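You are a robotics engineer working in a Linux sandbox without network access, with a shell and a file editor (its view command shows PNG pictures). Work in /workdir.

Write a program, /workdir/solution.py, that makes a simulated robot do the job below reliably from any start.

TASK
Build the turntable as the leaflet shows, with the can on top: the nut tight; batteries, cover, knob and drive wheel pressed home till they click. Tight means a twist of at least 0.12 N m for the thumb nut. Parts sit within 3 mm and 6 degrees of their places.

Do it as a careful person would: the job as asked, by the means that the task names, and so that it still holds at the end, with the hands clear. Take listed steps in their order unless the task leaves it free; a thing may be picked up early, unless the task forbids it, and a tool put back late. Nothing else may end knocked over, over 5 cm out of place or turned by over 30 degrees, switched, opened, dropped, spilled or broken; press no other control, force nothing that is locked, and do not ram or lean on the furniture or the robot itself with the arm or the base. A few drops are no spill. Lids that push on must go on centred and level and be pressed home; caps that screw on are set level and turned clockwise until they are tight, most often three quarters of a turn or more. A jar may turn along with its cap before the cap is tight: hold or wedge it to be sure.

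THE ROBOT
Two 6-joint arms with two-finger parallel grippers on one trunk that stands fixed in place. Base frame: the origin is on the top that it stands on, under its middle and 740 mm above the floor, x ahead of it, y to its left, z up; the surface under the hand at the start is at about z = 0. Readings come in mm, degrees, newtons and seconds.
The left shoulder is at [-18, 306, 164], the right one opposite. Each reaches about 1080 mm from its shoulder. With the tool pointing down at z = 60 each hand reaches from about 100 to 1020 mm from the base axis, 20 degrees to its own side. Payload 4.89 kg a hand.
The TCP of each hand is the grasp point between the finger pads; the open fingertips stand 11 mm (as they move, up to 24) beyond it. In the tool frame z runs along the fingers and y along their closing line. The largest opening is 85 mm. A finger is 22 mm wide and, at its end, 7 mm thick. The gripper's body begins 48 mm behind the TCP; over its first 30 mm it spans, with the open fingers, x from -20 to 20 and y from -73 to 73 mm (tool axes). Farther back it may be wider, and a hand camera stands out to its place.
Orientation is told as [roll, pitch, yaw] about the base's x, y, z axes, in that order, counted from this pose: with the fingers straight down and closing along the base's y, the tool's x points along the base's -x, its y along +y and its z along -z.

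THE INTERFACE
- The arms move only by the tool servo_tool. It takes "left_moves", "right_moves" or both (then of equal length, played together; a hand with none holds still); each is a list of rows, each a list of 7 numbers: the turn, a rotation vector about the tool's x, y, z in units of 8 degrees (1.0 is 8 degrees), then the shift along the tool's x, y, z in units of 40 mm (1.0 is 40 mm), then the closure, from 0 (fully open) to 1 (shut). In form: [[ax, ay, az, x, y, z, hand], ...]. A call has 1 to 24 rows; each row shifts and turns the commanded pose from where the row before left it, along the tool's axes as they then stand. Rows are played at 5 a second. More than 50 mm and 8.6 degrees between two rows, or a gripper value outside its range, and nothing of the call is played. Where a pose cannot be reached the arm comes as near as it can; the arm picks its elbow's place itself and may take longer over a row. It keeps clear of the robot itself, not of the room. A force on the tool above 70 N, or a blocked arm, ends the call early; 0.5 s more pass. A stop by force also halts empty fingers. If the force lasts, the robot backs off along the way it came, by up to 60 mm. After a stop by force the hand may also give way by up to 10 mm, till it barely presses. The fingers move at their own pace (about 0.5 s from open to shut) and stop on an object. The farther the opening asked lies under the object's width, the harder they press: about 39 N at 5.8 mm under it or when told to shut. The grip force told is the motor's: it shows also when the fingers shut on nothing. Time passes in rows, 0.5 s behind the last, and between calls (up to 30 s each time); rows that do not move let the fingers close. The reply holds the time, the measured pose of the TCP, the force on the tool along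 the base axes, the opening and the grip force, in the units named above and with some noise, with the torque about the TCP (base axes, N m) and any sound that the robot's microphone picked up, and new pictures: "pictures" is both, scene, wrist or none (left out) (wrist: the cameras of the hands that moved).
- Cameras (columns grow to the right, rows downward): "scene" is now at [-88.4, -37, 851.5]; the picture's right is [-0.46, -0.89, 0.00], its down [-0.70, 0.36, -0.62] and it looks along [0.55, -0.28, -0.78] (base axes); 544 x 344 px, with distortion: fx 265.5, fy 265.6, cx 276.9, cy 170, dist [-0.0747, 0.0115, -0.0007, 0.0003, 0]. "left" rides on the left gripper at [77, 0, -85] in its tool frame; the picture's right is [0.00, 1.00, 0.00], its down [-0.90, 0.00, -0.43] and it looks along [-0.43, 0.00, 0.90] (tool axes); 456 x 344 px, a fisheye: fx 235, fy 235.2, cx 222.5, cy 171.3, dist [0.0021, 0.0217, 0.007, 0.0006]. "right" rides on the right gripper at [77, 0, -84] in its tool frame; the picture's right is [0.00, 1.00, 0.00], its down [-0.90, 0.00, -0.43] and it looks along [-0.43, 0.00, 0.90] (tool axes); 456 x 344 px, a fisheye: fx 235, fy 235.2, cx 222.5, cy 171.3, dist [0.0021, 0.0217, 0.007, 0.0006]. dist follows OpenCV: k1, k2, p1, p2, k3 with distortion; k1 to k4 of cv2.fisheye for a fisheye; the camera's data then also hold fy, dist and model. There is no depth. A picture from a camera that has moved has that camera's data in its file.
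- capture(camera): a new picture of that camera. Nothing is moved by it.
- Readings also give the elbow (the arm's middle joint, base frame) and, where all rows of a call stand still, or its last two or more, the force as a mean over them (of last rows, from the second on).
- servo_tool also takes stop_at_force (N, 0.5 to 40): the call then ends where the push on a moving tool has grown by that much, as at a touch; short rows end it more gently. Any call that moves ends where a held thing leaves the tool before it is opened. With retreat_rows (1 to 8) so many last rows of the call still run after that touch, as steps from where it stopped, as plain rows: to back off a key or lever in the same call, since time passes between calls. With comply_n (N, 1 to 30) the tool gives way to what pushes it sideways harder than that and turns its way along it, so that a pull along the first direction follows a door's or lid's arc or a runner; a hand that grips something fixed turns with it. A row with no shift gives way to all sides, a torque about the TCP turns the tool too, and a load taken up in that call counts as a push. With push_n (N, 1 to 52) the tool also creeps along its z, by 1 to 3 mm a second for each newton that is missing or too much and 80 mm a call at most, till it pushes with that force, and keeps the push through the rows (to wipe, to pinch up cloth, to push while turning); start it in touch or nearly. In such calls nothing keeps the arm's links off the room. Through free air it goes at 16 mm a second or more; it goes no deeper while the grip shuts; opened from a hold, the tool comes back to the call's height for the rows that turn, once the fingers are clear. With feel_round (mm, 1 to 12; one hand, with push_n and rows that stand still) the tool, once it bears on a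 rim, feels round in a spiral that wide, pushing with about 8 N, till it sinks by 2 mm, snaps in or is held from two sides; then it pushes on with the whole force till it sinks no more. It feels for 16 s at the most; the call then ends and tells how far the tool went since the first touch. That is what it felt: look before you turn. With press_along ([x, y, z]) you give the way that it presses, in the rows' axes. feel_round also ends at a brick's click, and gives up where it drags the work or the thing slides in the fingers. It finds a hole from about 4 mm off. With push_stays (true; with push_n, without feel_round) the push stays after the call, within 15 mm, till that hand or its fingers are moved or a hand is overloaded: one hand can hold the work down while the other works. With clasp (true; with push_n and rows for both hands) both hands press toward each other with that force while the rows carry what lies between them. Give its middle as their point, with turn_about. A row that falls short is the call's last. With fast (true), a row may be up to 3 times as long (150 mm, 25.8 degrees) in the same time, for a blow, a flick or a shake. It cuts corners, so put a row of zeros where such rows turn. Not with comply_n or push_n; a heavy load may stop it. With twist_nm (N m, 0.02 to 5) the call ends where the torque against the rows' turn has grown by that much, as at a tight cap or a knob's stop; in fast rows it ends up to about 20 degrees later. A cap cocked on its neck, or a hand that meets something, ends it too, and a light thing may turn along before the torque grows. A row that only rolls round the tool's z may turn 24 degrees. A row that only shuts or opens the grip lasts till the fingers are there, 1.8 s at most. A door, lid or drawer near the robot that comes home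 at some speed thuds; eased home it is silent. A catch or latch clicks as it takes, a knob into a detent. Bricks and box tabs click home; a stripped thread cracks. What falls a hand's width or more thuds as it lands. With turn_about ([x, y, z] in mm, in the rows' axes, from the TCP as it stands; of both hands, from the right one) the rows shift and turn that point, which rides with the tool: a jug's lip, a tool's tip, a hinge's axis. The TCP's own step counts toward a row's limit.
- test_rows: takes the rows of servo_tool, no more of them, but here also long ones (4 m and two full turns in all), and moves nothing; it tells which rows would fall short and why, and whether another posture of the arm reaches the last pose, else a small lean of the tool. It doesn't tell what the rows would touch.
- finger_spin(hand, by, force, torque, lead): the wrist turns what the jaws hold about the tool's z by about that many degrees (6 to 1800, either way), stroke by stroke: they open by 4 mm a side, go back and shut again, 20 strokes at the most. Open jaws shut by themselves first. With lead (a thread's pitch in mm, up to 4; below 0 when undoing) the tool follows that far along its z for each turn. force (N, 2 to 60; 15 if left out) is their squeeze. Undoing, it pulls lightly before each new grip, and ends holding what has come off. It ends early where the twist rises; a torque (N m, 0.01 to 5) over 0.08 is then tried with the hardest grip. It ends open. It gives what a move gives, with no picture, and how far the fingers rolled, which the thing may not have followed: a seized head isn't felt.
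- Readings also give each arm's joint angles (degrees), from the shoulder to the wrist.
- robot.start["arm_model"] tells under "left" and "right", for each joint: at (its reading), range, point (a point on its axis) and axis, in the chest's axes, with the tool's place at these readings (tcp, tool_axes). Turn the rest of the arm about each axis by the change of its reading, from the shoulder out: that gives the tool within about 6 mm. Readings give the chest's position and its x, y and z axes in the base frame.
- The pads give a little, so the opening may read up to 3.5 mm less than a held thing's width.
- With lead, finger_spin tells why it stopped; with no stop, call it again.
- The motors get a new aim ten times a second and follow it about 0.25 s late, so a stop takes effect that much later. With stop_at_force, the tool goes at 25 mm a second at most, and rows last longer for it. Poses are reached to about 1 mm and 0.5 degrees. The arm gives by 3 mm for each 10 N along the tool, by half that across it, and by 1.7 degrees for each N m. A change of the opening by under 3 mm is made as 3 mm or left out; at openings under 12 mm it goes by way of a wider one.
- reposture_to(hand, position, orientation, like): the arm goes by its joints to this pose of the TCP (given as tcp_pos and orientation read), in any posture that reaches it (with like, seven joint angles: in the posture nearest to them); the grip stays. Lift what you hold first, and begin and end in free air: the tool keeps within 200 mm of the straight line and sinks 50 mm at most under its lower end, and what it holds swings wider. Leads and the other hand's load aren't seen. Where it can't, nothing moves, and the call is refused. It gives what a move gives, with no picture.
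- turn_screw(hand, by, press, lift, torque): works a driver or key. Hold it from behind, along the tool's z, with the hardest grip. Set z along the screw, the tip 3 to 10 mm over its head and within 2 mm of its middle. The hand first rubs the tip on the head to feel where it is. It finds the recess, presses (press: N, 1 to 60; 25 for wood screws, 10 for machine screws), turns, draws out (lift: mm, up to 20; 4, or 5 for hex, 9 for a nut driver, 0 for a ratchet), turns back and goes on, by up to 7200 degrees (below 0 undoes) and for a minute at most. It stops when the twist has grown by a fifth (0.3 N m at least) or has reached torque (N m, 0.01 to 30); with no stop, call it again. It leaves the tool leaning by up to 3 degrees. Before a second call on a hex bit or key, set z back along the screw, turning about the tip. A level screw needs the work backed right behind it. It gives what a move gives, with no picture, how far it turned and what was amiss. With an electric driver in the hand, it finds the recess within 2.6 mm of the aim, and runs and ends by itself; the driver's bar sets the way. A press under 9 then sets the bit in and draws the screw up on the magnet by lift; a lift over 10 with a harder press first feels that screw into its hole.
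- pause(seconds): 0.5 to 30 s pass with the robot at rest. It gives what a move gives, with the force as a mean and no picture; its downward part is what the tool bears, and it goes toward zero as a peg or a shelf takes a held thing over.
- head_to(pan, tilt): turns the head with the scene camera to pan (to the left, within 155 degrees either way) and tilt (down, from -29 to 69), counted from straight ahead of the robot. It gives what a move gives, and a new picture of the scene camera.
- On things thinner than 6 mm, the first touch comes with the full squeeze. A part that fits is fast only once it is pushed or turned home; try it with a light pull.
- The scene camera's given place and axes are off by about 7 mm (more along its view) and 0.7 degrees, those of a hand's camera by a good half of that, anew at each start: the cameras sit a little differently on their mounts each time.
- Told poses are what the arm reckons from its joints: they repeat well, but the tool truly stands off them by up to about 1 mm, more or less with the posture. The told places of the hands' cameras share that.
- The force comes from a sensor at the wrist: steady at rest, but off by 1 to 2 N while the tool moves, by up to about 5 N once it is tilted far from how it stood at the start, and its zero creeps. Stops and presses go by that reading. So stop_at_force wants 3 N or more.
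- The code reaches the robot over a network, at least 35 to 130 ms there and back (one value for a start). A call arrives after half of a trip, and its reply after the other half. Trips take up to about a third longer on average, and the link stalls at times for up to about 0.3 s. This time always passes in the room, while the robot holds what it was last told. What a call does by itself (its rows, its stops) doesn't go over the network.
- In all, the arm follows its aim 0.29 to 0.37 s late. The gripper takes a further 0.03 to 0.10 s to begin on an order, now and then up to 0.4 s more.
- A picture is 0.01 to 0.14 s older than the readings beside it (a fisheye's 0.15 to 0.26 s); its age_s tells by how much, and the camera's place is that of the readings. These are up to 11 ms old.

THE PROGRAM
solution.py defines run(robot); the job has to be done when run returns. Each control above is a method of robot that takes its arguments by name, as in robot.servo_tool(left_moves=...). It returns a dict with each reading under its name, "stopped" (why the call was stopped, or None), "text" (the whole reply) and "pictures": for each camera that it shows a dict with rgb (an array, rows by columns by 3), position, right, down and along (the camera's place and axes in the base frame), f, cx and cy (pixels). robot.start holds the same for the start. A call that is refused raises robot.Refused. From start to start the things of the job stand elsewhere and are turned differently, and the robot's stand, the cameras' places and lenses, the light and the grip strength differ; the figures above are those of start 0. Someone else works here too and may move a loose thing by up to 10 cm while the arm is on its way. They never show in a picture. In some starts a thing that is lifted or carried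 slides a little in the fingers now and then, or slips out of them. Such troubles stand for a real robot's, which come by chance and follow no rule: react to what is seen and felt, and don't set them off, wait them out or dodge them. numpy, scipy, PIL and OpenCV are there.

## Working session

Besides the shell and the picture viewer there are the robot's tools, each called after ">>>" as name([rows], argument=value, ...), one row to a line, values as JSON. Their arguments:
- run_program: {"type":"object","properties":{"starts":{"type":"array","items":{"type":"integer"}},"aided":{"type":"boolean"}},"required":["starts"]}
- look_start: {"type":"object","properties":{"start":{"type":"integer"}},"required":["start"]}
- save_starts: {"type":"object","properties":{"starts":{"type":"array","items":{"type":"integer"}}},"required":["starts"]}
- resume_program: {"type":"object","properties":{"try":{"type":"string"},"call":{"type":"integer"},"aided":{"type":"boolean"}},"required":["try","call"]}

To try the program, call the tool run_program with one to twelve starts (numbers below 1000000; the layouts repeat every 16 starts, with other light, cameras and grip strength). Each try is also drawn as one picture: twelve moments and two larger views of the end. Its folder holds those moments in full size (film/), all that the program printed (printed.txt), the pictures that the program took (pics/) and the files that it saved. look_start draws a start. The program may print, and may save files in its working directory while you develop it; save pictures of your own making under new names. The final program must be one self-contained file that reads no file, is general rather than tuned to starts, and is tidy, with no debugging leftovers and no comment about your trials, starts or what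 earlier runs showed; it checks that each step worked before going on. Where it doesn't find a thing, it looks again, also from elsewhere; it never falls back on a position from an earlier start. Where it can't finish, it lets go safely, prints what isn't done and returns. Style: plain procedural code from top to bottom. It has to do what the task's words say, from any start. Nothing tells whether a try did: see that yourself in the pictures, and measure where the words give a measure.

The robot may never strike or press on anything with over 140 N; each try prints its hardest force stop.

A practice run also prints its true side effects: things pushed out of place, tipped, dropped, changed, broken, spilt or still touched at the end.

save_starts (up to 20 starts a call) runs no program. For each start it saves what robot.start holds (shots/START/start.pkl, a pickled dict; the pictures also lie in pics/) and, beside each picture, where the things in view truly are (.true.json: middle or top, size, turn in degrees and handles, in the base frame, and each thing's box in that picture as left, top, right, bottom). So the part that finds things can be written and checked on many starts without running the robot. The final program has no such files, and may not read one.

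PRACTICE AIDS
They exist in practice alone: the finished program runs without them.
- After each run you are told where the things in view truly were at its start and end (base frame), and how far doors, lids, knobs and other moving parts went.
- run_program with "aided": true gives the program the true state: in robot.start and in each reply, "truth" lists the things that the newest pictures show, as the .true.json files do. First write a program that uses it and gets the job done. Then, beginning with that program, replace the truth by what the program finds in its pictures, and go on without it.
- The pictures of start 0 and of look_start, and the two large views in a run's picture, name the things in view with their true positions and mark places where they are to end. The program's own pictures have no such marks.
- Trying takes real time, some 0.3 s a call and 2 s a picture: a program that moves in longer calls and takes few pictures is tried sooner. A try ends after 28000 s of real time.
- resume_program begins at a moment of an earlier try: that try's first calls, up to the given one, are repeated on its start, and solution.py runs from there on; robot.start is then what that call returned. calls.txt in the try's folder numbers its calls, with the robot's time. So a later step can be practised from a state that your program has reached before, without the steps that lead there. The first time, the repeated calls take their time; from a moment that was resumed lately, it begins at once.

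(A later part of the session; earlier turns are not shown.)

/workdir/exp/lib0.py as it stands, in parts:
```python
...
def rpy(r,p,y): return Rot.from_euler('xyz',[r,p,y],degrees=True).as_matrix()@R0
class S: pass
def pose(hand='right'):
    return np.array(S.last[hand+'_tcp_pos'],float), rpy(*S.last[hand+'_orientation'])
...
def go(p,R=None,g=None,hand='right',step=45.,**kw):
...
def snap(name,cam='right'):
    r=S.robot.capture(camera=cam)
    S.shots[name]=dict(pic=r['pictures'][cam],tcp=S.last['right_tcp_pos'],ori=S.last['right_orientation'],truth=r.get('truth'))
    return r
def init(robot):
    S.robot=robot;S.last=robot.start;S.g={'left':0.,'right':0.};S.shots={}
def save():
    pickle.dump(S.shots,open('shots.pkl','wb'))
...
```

View /workdir/v/a.png

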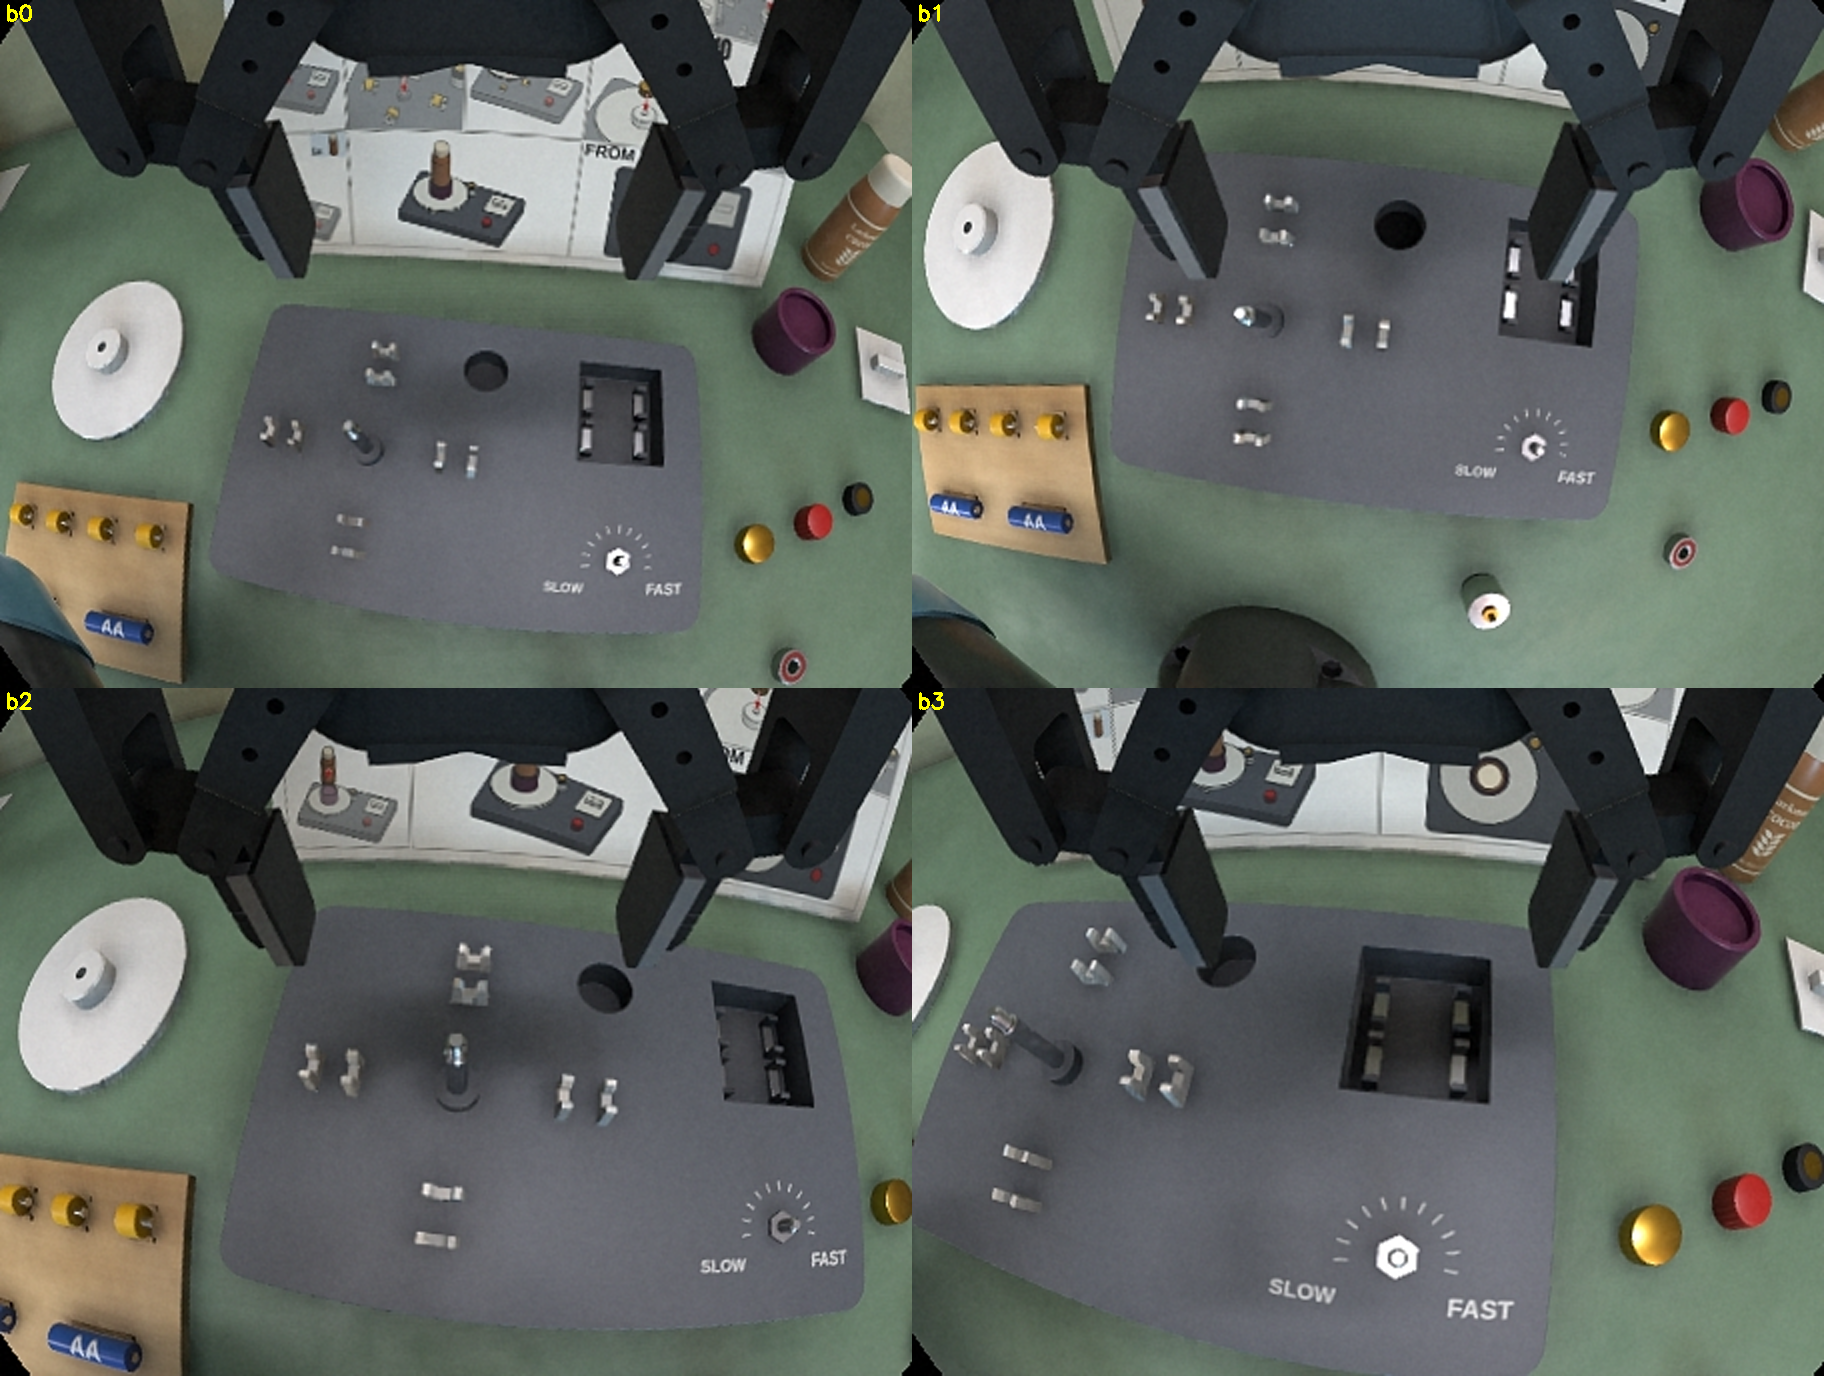

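View /workdir/v/b.png

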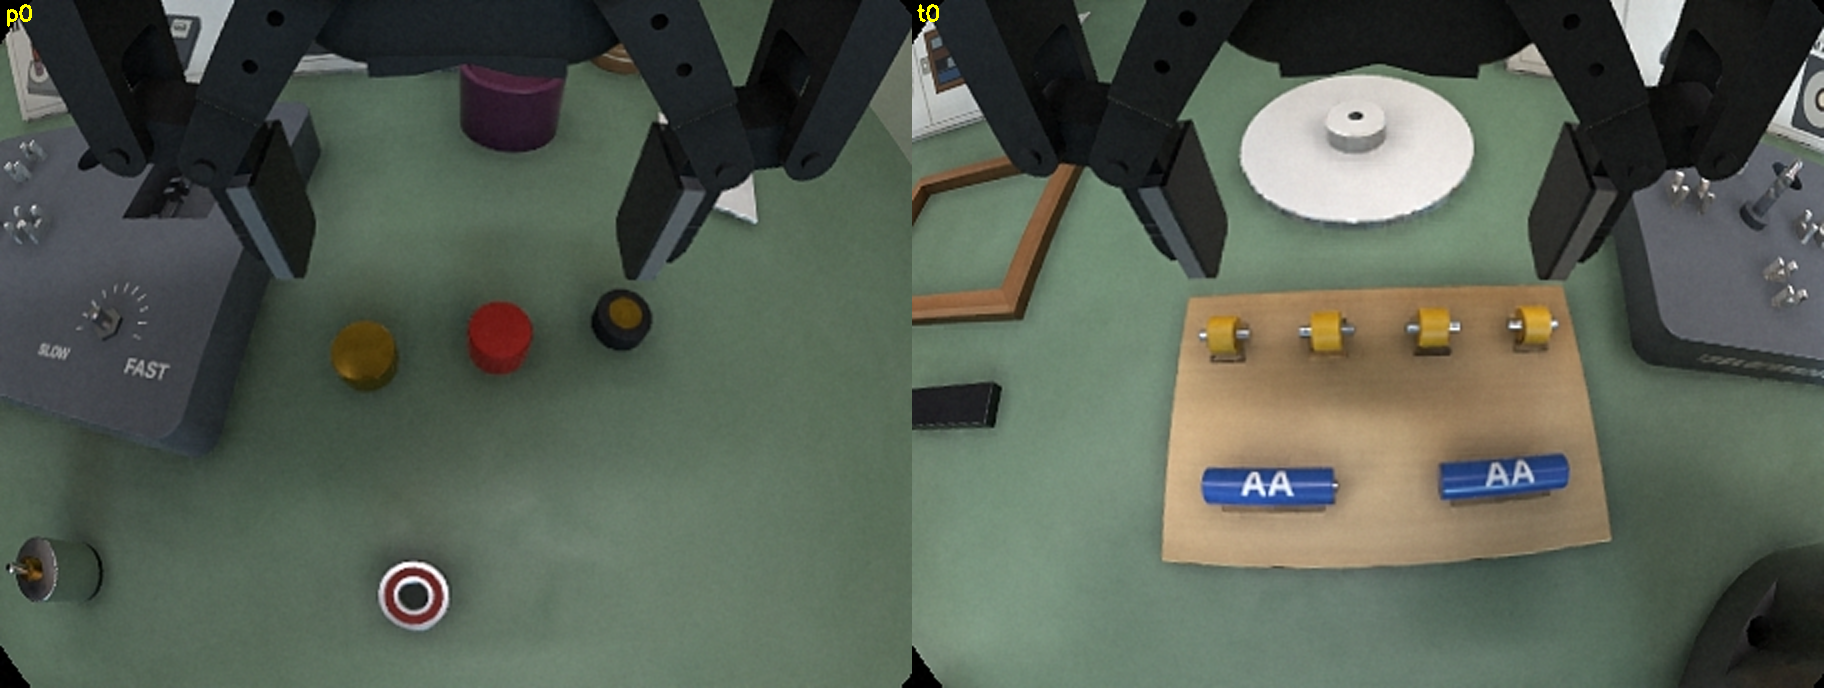

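View /workdir/runs/003_start0/film.png

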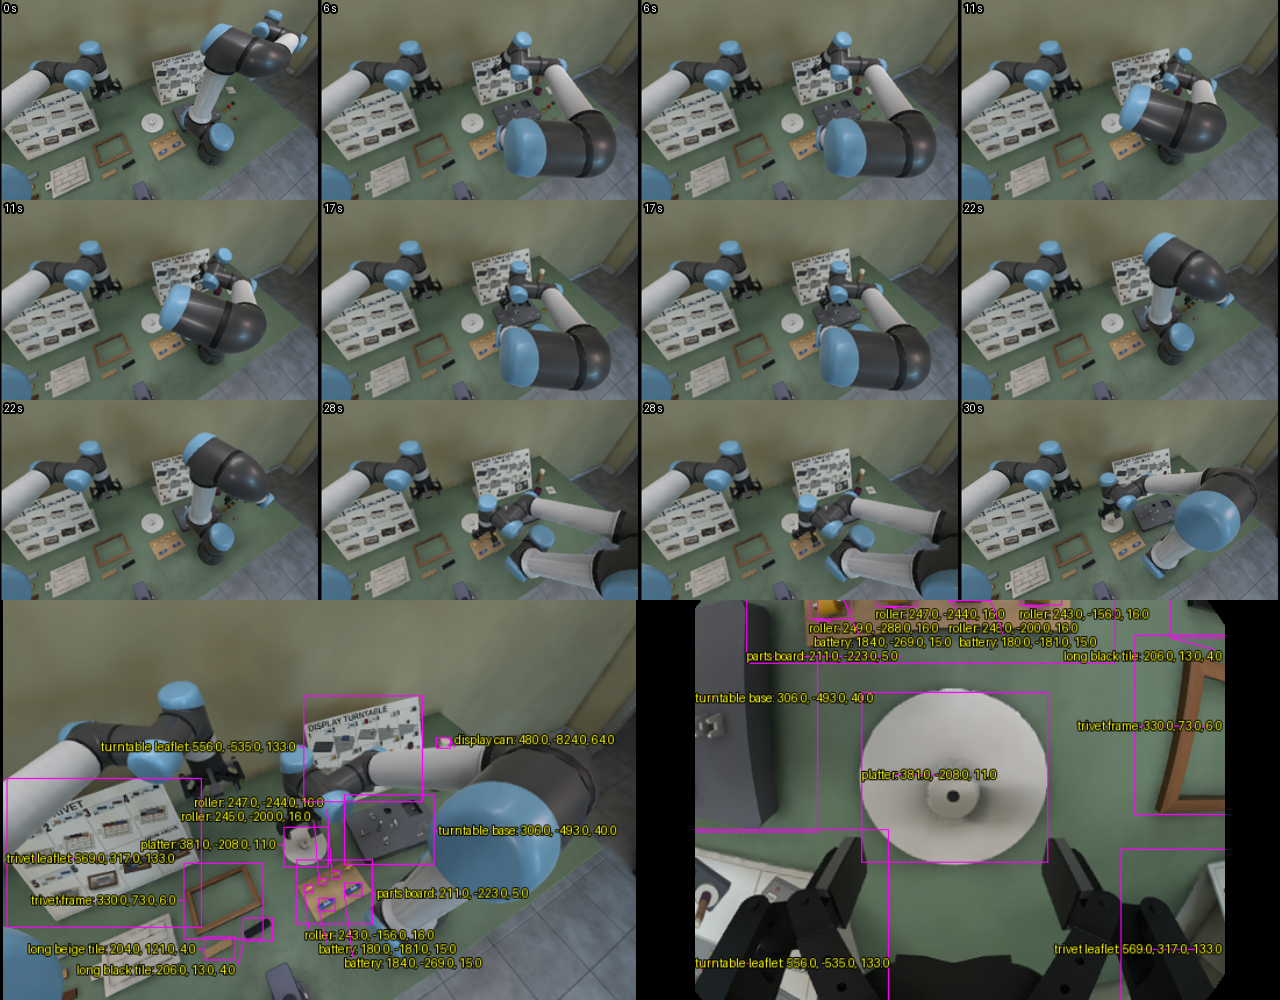

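```bash
cd /workdir; python3 -c "
import pickle
d=pickle.load(open('runs/003_start0/shots.pkl','rb'))
seen={}
for n,s in d.items():
    for t in s['truth']: seen[t['name']]=t
for k in seen:
    if 'leaf' in k or 'board' in k or 'tile' in k or 'triv' in k: print(seen[k])
"
cat > exp/e2.py <<'E'
def rep(tag):
    L=S.last; print(tag,L['right_tcp_pos'],L['right_orientation'],L['right_ft_force'],L['right_opening'],L['time'])
def run(robot):
    init(robot)
    go([350,-700,280],rpy(0,0,0))
    for i in range(3):
        S.last=robot.servo_tool(right_moves=[[0,0,0,0,0,0,0]]); rep('zero')
    S.last=robot.pause(seconds=2); rep('pause')
    for d in [0.3,0.3,0.3,0.3,-0.3,-0.3,-0.3,-0.3,1,1,-1,-1,5,-5,20,-20]:
        S.last=robot.servo_tool(right_moves=[[0,0,0,0,d/40,0,0]]); rep('dy %g'%d)
    for d in [10,10,10,10,-40]:
        S.last=robot.servo_tool(right_moves=[[0,0,0,0,0,d/40,0]]); rep('dz %g'%d)
    for d in [10,10,10,10,-40]:
        S.last=robot.servo_tool(right_moves=[[0,0,0,0,0,d/40,0]]+[[0]*7]*3); rep('dz+still %g'%d)
    R=rpy(0,-45,-4)
    for i,(x,y,z) in enumerate([(520,-445,265),(515,-535,265),(510,-640,265),(460,-640,185),(470,-500,185),(475,-400,185)]):
        go([x,y,z],R); snap('l%d'%i)
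    go([330,-493,220],rpy(0,0,0))
    c=np.array([306,-493,0.]); Rb=Rot.from_euler('z',-97,degrees=True).as_matrix()
    k=0
    for (u,v,z,yaw,pitch) in [(0,0,200,0,0),(0,40,130,0,20),(95,45,60,0,0),(95,70,60,0,25),(95,-30,65,0,0),(95,30,60,90,0),(95,-40,65,90,0),(20,55,60,90,0),(-40,0,110,90,0),(-40,0,110,0,0),(-50,30,100,0,20),(-50,-50,90,0,-10),(-40,0,110,-90,0),(95,30,70,-90,0),(0,0,200,-90,0),(0,0,200,90,0)]:
        p=c+Rb@np.array([u,v,z]); R=rpy(0,pitch,yaw-7)
        p0,_=pose(); 
        go([p[0],p[1],max(p[2],p0[2],110)],R)
        go(p,R); snap('b%d'%k); k+=1
    save()
E
cat exp/lib0.py exp/e2.py > solution.py
```

```text
{'name': 'turntable leaflet', 'centre': [556.0, -535.0, 133.0], 'size': [420.0, 193.0, 265.0], 'yaw': -94.0, 'tilt': 0, 'foot_top_z': [0.0, 265.0]}
{'name': 'parts board', 'centre': [211.0, -223.0, 5.0], 'size': [180.0, 120.0, 11.0], 'yaw': -88.0, 'tilt': 0, 'foot_top_z': [0.0, 11.0]}
{'name': 'long black tile', 'centre': [206.0, 13.0, 4.0], 'size': [73.0, 23.0, 8.0], 'yaw': -84.0, 'tilt': 0, 'foot_top_z': [0.0, 8.0]}
{'name': 'trivet frame', 'centre': [330.0, 73.0, 6.0], 'size': [187.0, 140.0, 12.0], 'yaw': -89.0, 'tilt': 0, 'foot_top_z': [0.0, 12.0]}
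```

```bash
cd /workdir; sed -i 's/\[(520,-445,265),(515,-535,265),(510,-640,265),(460,-640,185),(470,-500,185),(475,-400,185)\]/[(540,-445,245),(535,-535,245),(528,-650,245),(485,-650,165),(495,-500,165),(500,-400,165),(455,-650,95)]/' exp/e2.py; sed -i 's/    go(\[330,-493,220\],rpy(0,0,0))/    go([380,-640,220],R); go([330,-493,220],rpy(0,0,0))/' exp/e2.py; sed -i 's/,(455,-650,95)//' exp/e2.py; cat exp/lib0.py exp/e2.py > solution.py
```

```text
(no output)
```

>>> run_program(starts=[0], aided=true)

```text
start 0: the program ran to its end; ended at 94 s after 93 calls; force stops 0; side effects: none; picture: runs/004_start0/film.png
truly, at the start (base frame, mm): turntable base middle [306.0, -493.0, 40.0], turned -97.0 degrees; motor middle [148.0, -558.0, 21.0], turned 168.0 degrees; roller middle [243.0, -156.0, 16.0], turned -88.0 degrees; roller middle [245.0, -200.0, 16.0], turned -88.0 degrees; roller middle [247.0, -244.0, 16.0], turned -88.0 degrees; roller middle [249.0, -288.0, 16.0], turned -88.0 degrees; ball bearing middle [160.0, -702.0, 5.0], turned -169.0 degrees; platter middle [381.0, -208.0, 11.0], turned 172.0 degrees; plinth middle [395.0, -743.0, 20.0], turned -176.0 degrees; display can middle [480.0, -824.0, 64.0], turned -102.0 degrees; battery middle [180.0, -181.0, 15.0], turned -88.0 degrees; battery middle [184.0, -269.0, 15.0], turned -88.0 degrees; battery cover middle [367.0, -855.0, 8.0], turned -107.0 degrees; speed knob middle [254.0, -732.0, 9.0], turned -180.0 degrees; drive wheel middle [264.0, -783.0, 6.0], turned -153.0 degrees; thumb nut middle [247.0, -680.0, 6.0], turned 164.0 degrees
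truly, at the end (base frame, mm): turntable base middle [306.0, -493.0, 40.0], turned -97.0 degrees; motor middle [148.0, -558.0, 21.0], turned 168.0 degrees; roller middle [243.0, -156.0, 16.0], turned -88.0 degrees; roller middle [245.0, -200.0, 16.0], turned -88.0 degrees; roller middle [247.0, -244.0, 16.0], turned -88.0 degrees; roller middle [249.0, -288.0, 16.0], turned -88.0 degrees; ball bearing middle [160.0, -702.0, 5.0], turned -169.0 degrees; platter middle [381.0, -208.0, 11.0], turned 172.0 degrees; plinth middle [395.0, -743.0, 20.0], turned -176.0 degrees; display can middle [480.0, -824.0, 64.0], turned -102.0 degrees; battery middle [180.0, -181.0, 15.0], turned -88.0 degrees; battery middle [184.0, -269.0, 15.0], turned -88.0 degrees; battery cover middle [367.0, -855.0, 8.0], turned -107.0 degrees; speed knob middle [254.0, -732.0, 9.0], turned -180.0 degrees; drive wheel middle [264.0, -783.0, 6.0], turned -153.0 degrees; thumb nut middle [247.0, -680.0, 6.0], turned 164.0 degrees
 [ 264.8 -583.5  109.7] [0.0, -0.5, -7.4] F [0.6, -0.2, 0.2] open 85.1 t 57.1
go [ 264.6 -583.6   65. ] -> [ 263.9 -583.8   66. ] [0.3, 0.2, -6.9] F [-0.2, 0.2, 0.2] open 85.1 t 57.9
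go [ 324.2 -590.9  110. ] -> [ 324.5 -590.7  109.9] [0.5, 0.4, 83.4] F [-0.4, 0.3, 0.0] open 85.1 t 61.0
go [ 324.2 -590.9   60. ] -> [ 324.7 -591.    59. ] [-0.2, 0.1, 82.8] F [0.2, 0.1, 0.4] open 85.1 t 62.1
go [ 254.7 -582.4  110. ] -> [ 254.8 -581.8  109.9] [-0.5, -0.3, 82.8] F [0.4, 0.4, -0.2] open 85.1 t 63.2
go [ 254.7 -582.4   65. ] -> [ 254.  -582.5   65.8] [0.6, 0.0, 83.3] F [0.6, 0.2, 0.5] open 85.1 t 64.1
go [ 358.2 -519.6  110. ] -> [ 358.4 -519.9  110.4] [0.1, 0.3, 82.7] F [0.4, 0.0, -0.2] open 85.1 t 65.6
go [ 358.2 -519.6   60. ] -> [ 358.4 -520.2   59.8] [-0.2, -0.3, 83.1] F [0.2, 0.1, 0.3] open 85.1 t 66.7
go [ 310.9 -453.3  110. ] -> [ 310.9 -453.1  109.9] [-0.3, 0.0, 83.1] F [0.3, 0.7, -0.2] open 85.1 t 68.2
go [ 310.9 -453.3  110. ] -> [ 311.  -453.1  109.7] [0.4, 0.2, 83.1] F [0.5, 0.2, -0.7] open 85.1 t 69.1
go [ 310.9 -453.3  110. ] -> [ 311.2 -453.1  109.9] [0.1, -0.2, -7.3] F [0.2, 0.4, -0.5] open 85.1 t 72.2
go [ 310.9 -453.3  110. ] -> [ 311.2 -453.1  109.9] [0.1, -0.2, -7.1] F [0.1, 0.5, -0.5] open 85.1 t 73.0
go [ 341.9 -447.   110. ] -> [ 340.3 -447.3  110.4] [-0.2, 20.2, -6.8] F [0.9, 0.7, 0.5] open 85.1 t 75.2
go [ 341.9 -447.   100. ] -> [ 342.2 -447.    99.5] [0.3, 20.0, -7.1] F [1.2, 0.6, 0.5] open 85.1 t 76.9
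go [ 262.5 -437.3  110. ] -> [ 278.2 -438.9  108.3] [0.0, -4.3, -7.0] F [0.1, 0.6, -0.4] open 85.1 t 78.6
go [ 262.5 -437.3   90. ] -> [ 277.9 -439.7  108.2] [0.0, -4.3, -7.1] F [0.4, 0.4, -0.2] open 85.1 t 79.5
go [ 310.9 -453.3  110. ] -> [ 310.6 -452.7  110.1] [0.0, -0.3, -97.2] F [0.1, 0.7, -0.1] open 85.1 t 82.6
go [ 310.9 -453.3  110. ] -> [ 311.4 -453.6  110. ] [0.2, 0.2, -96.6] F [-0.3, 0.3, 0.2] open 85.1 t 83.5
go [ 324.2 -590.9  110. ] -> [ 323.5 -590.7  110. ] [0.0, 0.1, -97.0] F [0.5, 0.6, 0.1] open 85.1 t 85.0
go [ 324.2 -590.9   70. ] -> [ 324.6 -590.2   70.1] [0.0, -0.1, -97.0] F [0.0, 0.7, 0.4] open 85.1 t 85.8
go [ 306. -493.  200.] -> [ 306.1 -493.3  200. ] [0.2, -0.4, -97.0] F [0.4, 0.0, -0.5] open 85.1 t 87.3
go [ 306. -493.  200.] -> [ 306.1 -493.5  199.8] [-0.2, 0.5, -97.0] F [0.4, -0.1, -0.5] open 85.1 t 88.2
go [ 306. -493.  200.] -> [ 306.1 -493.5  199.6] [0.3, 0.1, 83.0] F [0.6, 0.4, -0.6] open 85.1 t 93.5
go [ 306. -493.  200.] -> [ 306.3 -492.7  200.5] [-0.3, -0.2, 82.9] F [0.1, 0.5, -0.6] open 85.1 t 94.4
```

```bash
cd /workdir; head -42 runs/004_start0/printed.txt; python3 - <<'E'
import pickle,cv2,numpy as np
d=pickle.load(open('runs/004_start0/shots.pkl','rb'))
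ims=[cv2.resize(d['l%d'%i]['pic']['rgb'][::-1,::-1,::-1][90:344,70:400],None,fx=2,fy=2,interpolation=cv2.INTER_CUBIC) for i in range(6)]
cv2.imwrite('v/a.png',np.vstack([np.hstack(ims[:3]),np.hstack(ims[3:])]))
E
```

```text
go [ 350 -700  280] -> [ 350.4 -699.6  280. ] [-0.2, 0.0, 0.0] F [0.2, -0.2, 0.1] open 85.1 t 1.7
zero [350.2, -699.8, 279.8] [0.0, 0.0, 0.0] [0.0, -0.5, 0.0] 85.1 2.5
zero [350.2, -699.8, 279.8] [0.0, 0.0, 0.0] [0.1, -0.2, 0.0] 85.1 3.4
zero [350.2, -699.8, 279.9] [0.0, 0.0, 0.0] [0.0, -0.5, 0.2] 85.1 4.2
pause [350.2, -699.8, 279.9] [0.0, 0.0, 0.0] [-0.2, -0.4, 0.0] 85.1 6.8
dy 0.3 [350.2, -699.8, 279.9] [0.0, 0.0, 0.0] [0.1, -0.5, 0.1] 85.1 7.7
dy 0.3 [350.2, -699.8, 279.9] [0.0, 0.0, 0.0] [-0.1, -0.4, 0.1] 85.1 8.5
dy 0.3 [350.6, -698.7, 279.6] [0.0, 0.0, 0.0] [-0.1, -0.1, 0.0] 85.1 9.4
dy 0.3 [349.6, -698.4, 279.6] [0.0, 0.0, 0.0] [0.1, -0.1, -0.2] 85.1 10.2
dy -0.3 [349.7, -698.4, 279.6] [0.0, 0.0, 0.0] [0.4, -0.1, -0.2] 85.1 11.1
dy -0.3 [350.2, -699.7, 279.5] [0.0, 0.0, 0.0] [0.5, 0.0, -0.4] 85.1 11.9
dy -0.3 [350.2, -699.7, 279.5] [0.0, 0.0, 0.0] [0.5, 0.2, -0.3] 85.1 12.8
dy -0.3 [350.2, -699.6, 279.5] [0.0, 0.0, 0.0] [0.6, -0.1, -0.4] 85.1 13.6
dy 1 [350.7, -698.8, 279.3] [0.0, 0.0, 0.0] [0.3, 0.0, -0.4] 85.1 14.5
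dy 1 [350.2, -697.3, 279.6] [0.0, 0.0, 0.0] [0.0, 0.3, -0.3] 85.1 15.3
dy -1 [349.9, -698.3, 279.3] [0.0, 0.0, 0.0] [0.4, 0.2, -0.1] 85.1 16.2
dy -1 [350.2, -699.8, 279.5] [0.0, 0.0, 0.0] [0.1, 0.3, -0.1] 85.1 17.0
dy 5 [350.1, -694.8, 279.3] [-0.1, 0.0, 0.0] [0.0, 0.1, 0.2] 85.1 17.9
dy -5 [350.1, -699.7, 279.0] [0.0, 0.0, 0.0] [0.6, 0.0, 0.0] 85.1 18.8
dy 20 [350.1, -679.9, 279.4] [-0.1, 0.0, 0.0] [0.1, 0.2, -0.2] 85.1 19.6
dy -20 [350.3, -700.4, 279.6] [0.1, 0.0, 0.0] [0.2, 0.5, -0.2] 85.1 20.4
dz 10 [350.4, -700.1, 269.9] [0.0, 0.0, 0.0] [0.2, 0.4, 0.6] 85.1 21.3
dz 10 [349.7, -699.8, 259.3] [0.0, 0.0, 0.0] [-0.1, 0.5, 0.4] 85.1 22.2
dz 10 [349.5, -699.9, 250.0] [0.0, 0.0, 0.0] [0.4, 0.5, 0.0] 85.1 23.0
dz 10 [350.4, -699.3, 239.8] [0.0, 0.0, 0.0] [0.1, 0.1, 0.1] 85.1 23.9
dz -40 [349.8, -699.9, 279.3] [-0.1, -0.1, 0.0] [0.3, 0.2, -0.8] 85.1 24.7
dz+still 10 [350.2, -699.8, 270.0] [0.0, 0.0, 0.0] [0.2, 0.5, 0.2] 85.1 26.2
dz+still 10 [350.2, -699.9, 260.2] [0.0, 0.0, 0.0] [0.2, 0.2, -0.1] 85.1 27.6
dz+still 10 [350.3, -699.8, 249.9] [0.0, 0.0, 0.0] [0.3, 0.2, -0.4] 85.1 29.1
dz+still 10 [350.2, -699.8, 240.1] [0.0, 0.0, 0.0] [0.3, 0.6, 0.1] 85.1 30.5
dz+still -40 [350.4, -700.0, 279.7] [0.0, 0.0, 0.0] [0.6, -0.1, -0.5] 85.1 32.0
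go [ 540 -445  245] -> [ 539.9 -444.4  244.9] [-0.2, -44.8, -3.9] F [-1.5, -2.3, -1.3] open 85.1 t 34.2
go [ 535 -535  245] -> [ 535.2 -535.7  245.1] [0.1, -44.9, -3.9] F [-1.5, -1.8, -1.3] open 85.1 t 35.6
go [ 528 -650  245] -> [ 527.  -650.4  244.5] [-0.1, -45.4, -4.1] F [-1.8, -1.8, -2.1] open 85.1 t 36.9
go [ 485 -650  165] -> [ 485.1 -648.9  165.8] [-0.2, -45.1, -4.1] F [-1.4, -2.0, -1.4] open 85.1 t 38.0
go [ 495 -500  165] -> [ 494.3 -500.4  165.2] [-0.3, -45.0, -3.7] F [-1.0, -2.2, -1.5] open 85.1 t 39.5
go [ 500 -400  165] -> [ 499.7 -399.9  166. ] [0.6, -44.7, -4.4] F [-1.2, -2.7, -1.5] open 85.1 t 40.8
go [ 380 -640  220] -> [ 380.5 -640.5  219.9] [0.0, -45.2, -3.7] F [-1.5, -2.2, -1.8] open 85.1 t 43.0
go [ 330 -493  220] -> [ 330.  -493.2  220.1] [-0.3, -0.2, -0.2] F [-0.2, -0.3, -0.3] open 85.1 t 44.8
go [ 306.  -493.   220.1] -> [ 306.5 -492.7  219.9] [0.2, 0.4, -6.8] F [0.4, 0.8, -0.3] open 85.1 t 45.7
go [ 306. -493.  200.] -> [ 306.7 -492.6  199.9] [0.0, -0.1, -7.3] F [0.0, 0.2, 0.1] open 85.1 t 46.5
go [ 345.7 -497.9  199.9] -> [ 344.  -498.4  200.1] [-0.2, 19.9, -6.9] F [1.3, 0.9, 0.0] open 85.1 t 48.7
```

View /workdir/v/a.png

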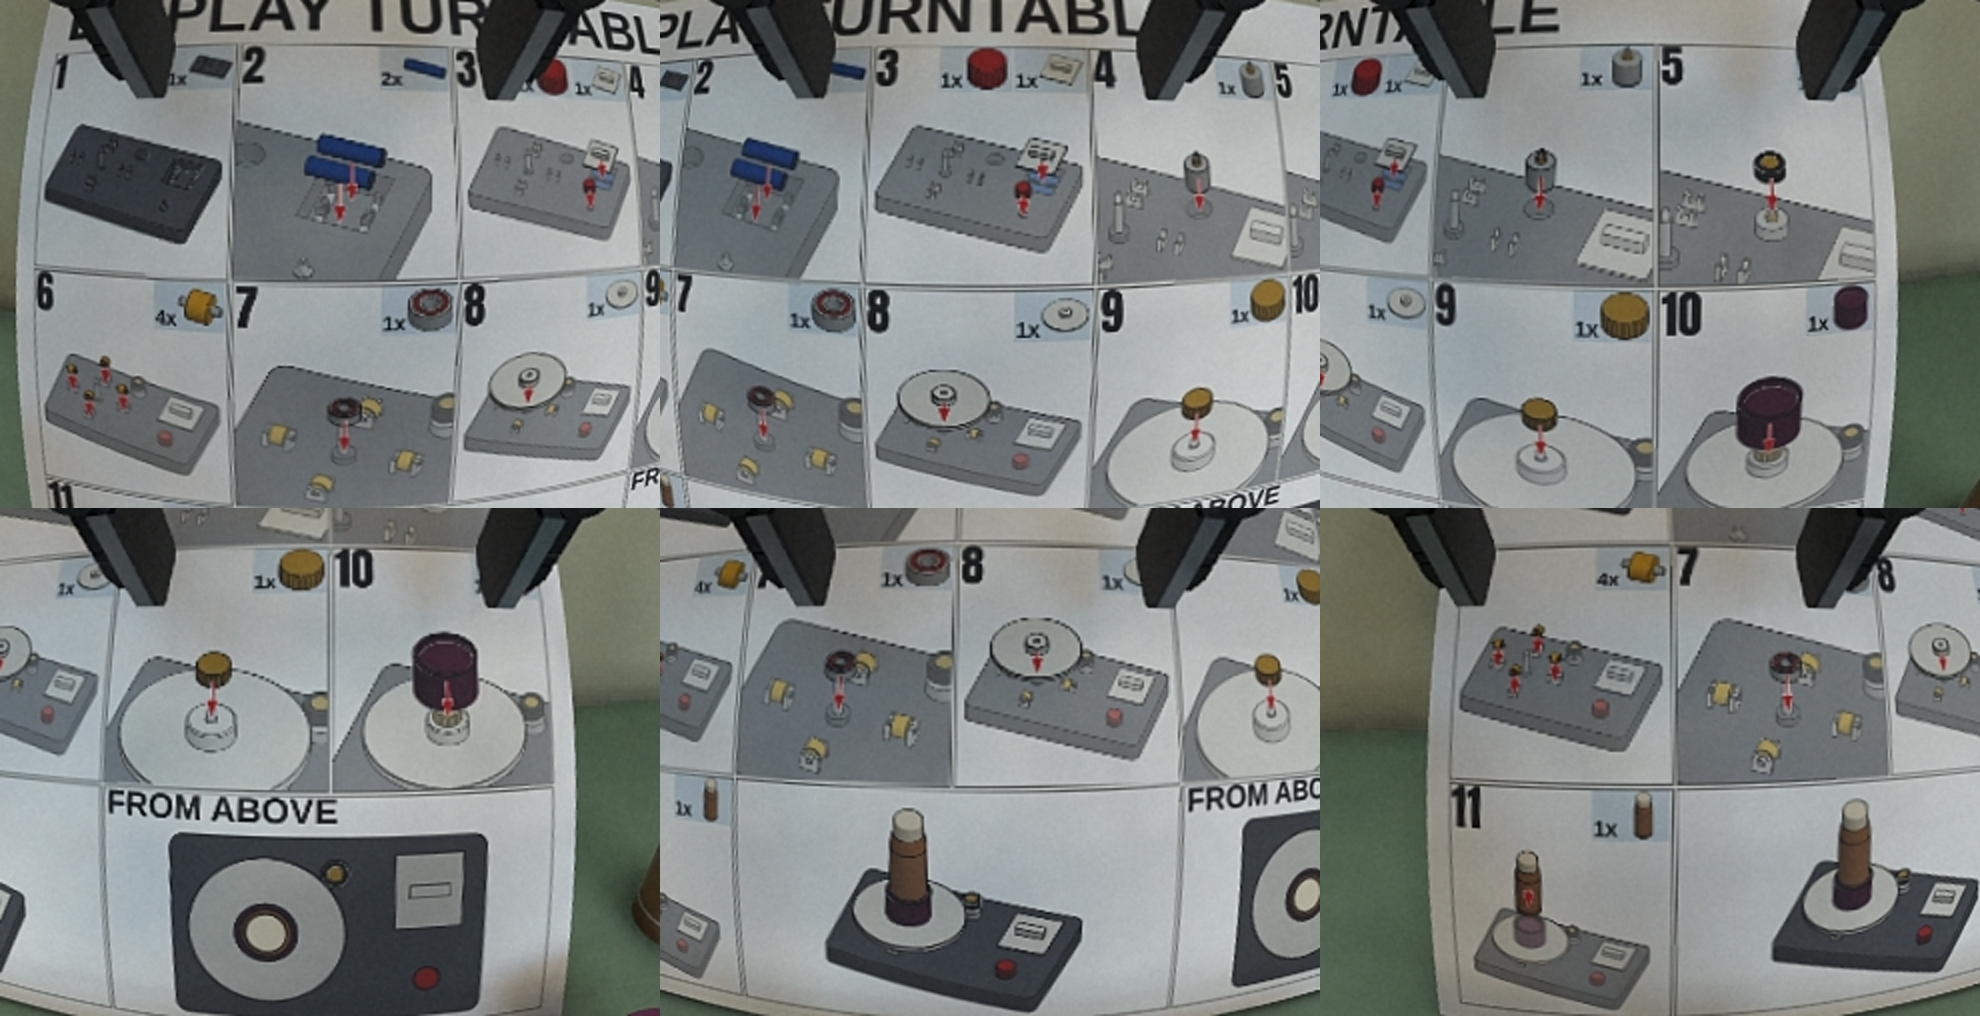

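```bash
cd /workdir; python3 - <<'E'
import pickle,cv2,numpy as np
d=pickle.load(open('runs/004_start0/shots.pkl','rb'))
ims=[cv2.putText(cv2.resize(np.ascontiguousarray(d['b%d'%i]['pic']['rgb'][::-1,::-1,::-1][100:310,110:350]),None,fx=2.6,fy=2.6,interpolation=cv2.INTER_CUBIC),str(i),(5,30),0,1,(0,255,255),2) for i in [2,3,5,4,8,9]]
a=np.vstack([np.hstack(ims[:3]),np.hstack(ims[3:])])
cv2.imwrite('v/a.png',(255*(a/255.)**0.7).astype(np.uint8))
E
```

```text
(no output)
```

View /workdir/v/a.png

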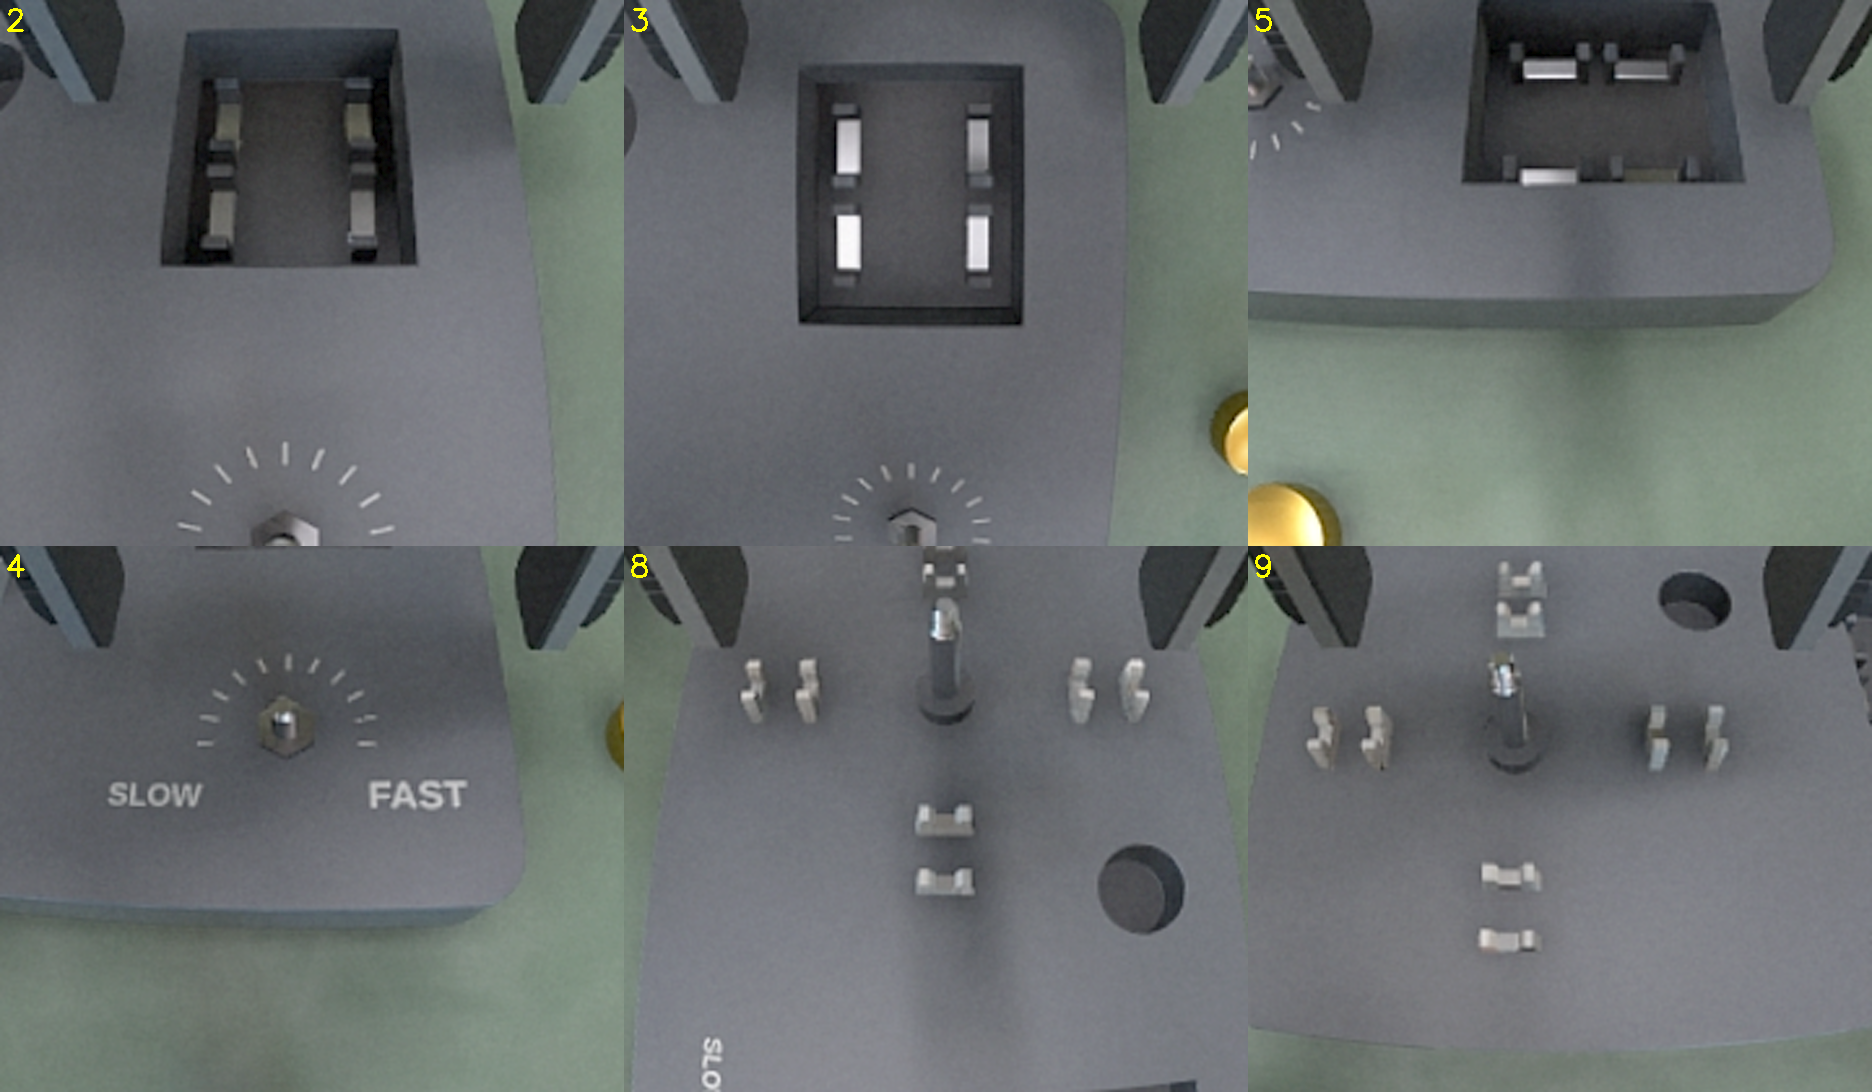

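```bash
cd /workdir; cat > geo.py <<'E'
import numpy as np, cv2, pickle
from scipy.spatial.transform import Rotation as Rot
from scipy.optimize import least_squares
from scipy import ndimage as ndi
def camRT(pic,cal=None):
    R=np.array([pic['right'],pic['down'],pic['along']],float).T
    U,_,Vt=np.linalg.svd(R);R=U@Vt
    t=np.array(pic['position'],float)
    if cal is not None:
        t=t+R@cal[:3]; R=R@Rot.from_rotvec(cal[3:6],degrees=True).as_matrix()
    return R,t
def proj(pic,P,cal=None):
    R,t=camRT(pic,cal); c=(np.asarray(P,float)-t)@R
    r=np.hypot(c[...,0],c[...,1])+1e-9; th=np.arctan2(r,c[...,2]); k=pic['dist']; t2=th*th
    s=th*(1+t2*(k[0]+t2*(k[1]+t2*(k[2]+t2*k[3]))))/r
    f=1;dx=dy=0
    if cal is not None and len(cal)>6: f=1+cal[6]/100;dx=cal[7];dy=cal[8]
    return np.stack([pic['cx']+dx+f*pic['f']*s*c[...,0],pic['cy']+dy+f*pic['fy']*s*c[...,1]],-1)
def ray(pic,uv,cal=None):
    R,t=camRT(pic,cal); uv=np.asarray(uv,float)
    x=(uv[...,0]-pic['cx'])/pic['f'];y=(uv[...,1]-pic['cy'])/pic['fy'];d=np.hypot(x,y)+1e-12;th=d.copy();k=pic['dist']
    for _ in range(12):
        t2=th*th; th=d/(1+t2*(k[0]+t2*(k[1]+t2*(k[2]+t2*k[3]))))
    return t,np.stack([np.sin(th)*x/d,np.sin(th)*y/d,np.cos(th)],-1)@R.T
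def loc(b,P):
    P=np.asarray(P,float);a=np.radians(b[2]);c,s=np.cos(a),np.sin(a)
    return np.stack([b[0]+c*P[...,0]-s*P[...,1],b[1]+s*P[...,0]+c*P[...,1],P[...,2]],-1)
def sample(pic,P,cal=None,interp=cv2.INTER_CUBIC):
    uv=proj(pic,P,cal).astype(np.float32)
    return cv2.remap(pic['rgb'],uv[...,0],uv[...,1],interp)
def ortho(pic,b,z,u0,u1,v0,v1,s,cal=None):
    U,V=np.meshgrid(np.arange(u0,u1,1/s),np.arange(v1,v0,-1/s))
    return sample(pic,loc(b,np.stack([U,V,U*0+z],-1)),cal)
def grid(im,u0,u1,v0,v1,s,step=10,col=(0,255,255)):
    im=np.ascontiguousarray(im)
    for u in np.arange(np.ceil(u0/step)*step,u1,step):
        for v in np.arange(np.ceil(v0/step)*step,v1,step):
            cv2.circle(im,(int(round((u-u0)*s)),int(round((v1-v)*s))),1,col,-1)
        cv2.putText(im,'%g'%u,(int((u-u0)*s)-8,10),0,0.33,col,1)
    for v in np.arange(np.ceil(v0/step)*step,v1,step):
        cv2.putText(im,'%g'%v,(0,int((v1-v)*s)+4),0,0.33,col,1)
    return im
E
python3 - <<'E'
from geo import *
d=pickle.load(open('runs/004_start0/shots.pkl','rb'))
b=(306,-493,-97)
ims=[grid(ortho(d[n]['pic'],b,30,-150,150,-100,100,3)[:,:,::-1],-150,150,-100,100,3) for n in ['b0','b1','b14','b15']]
cv2.imwrite('v/a.png',np.vstack([np.hstack(ims[:2]),np.hstack(ims[2:])]))
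E
```

```text
(no output)
```

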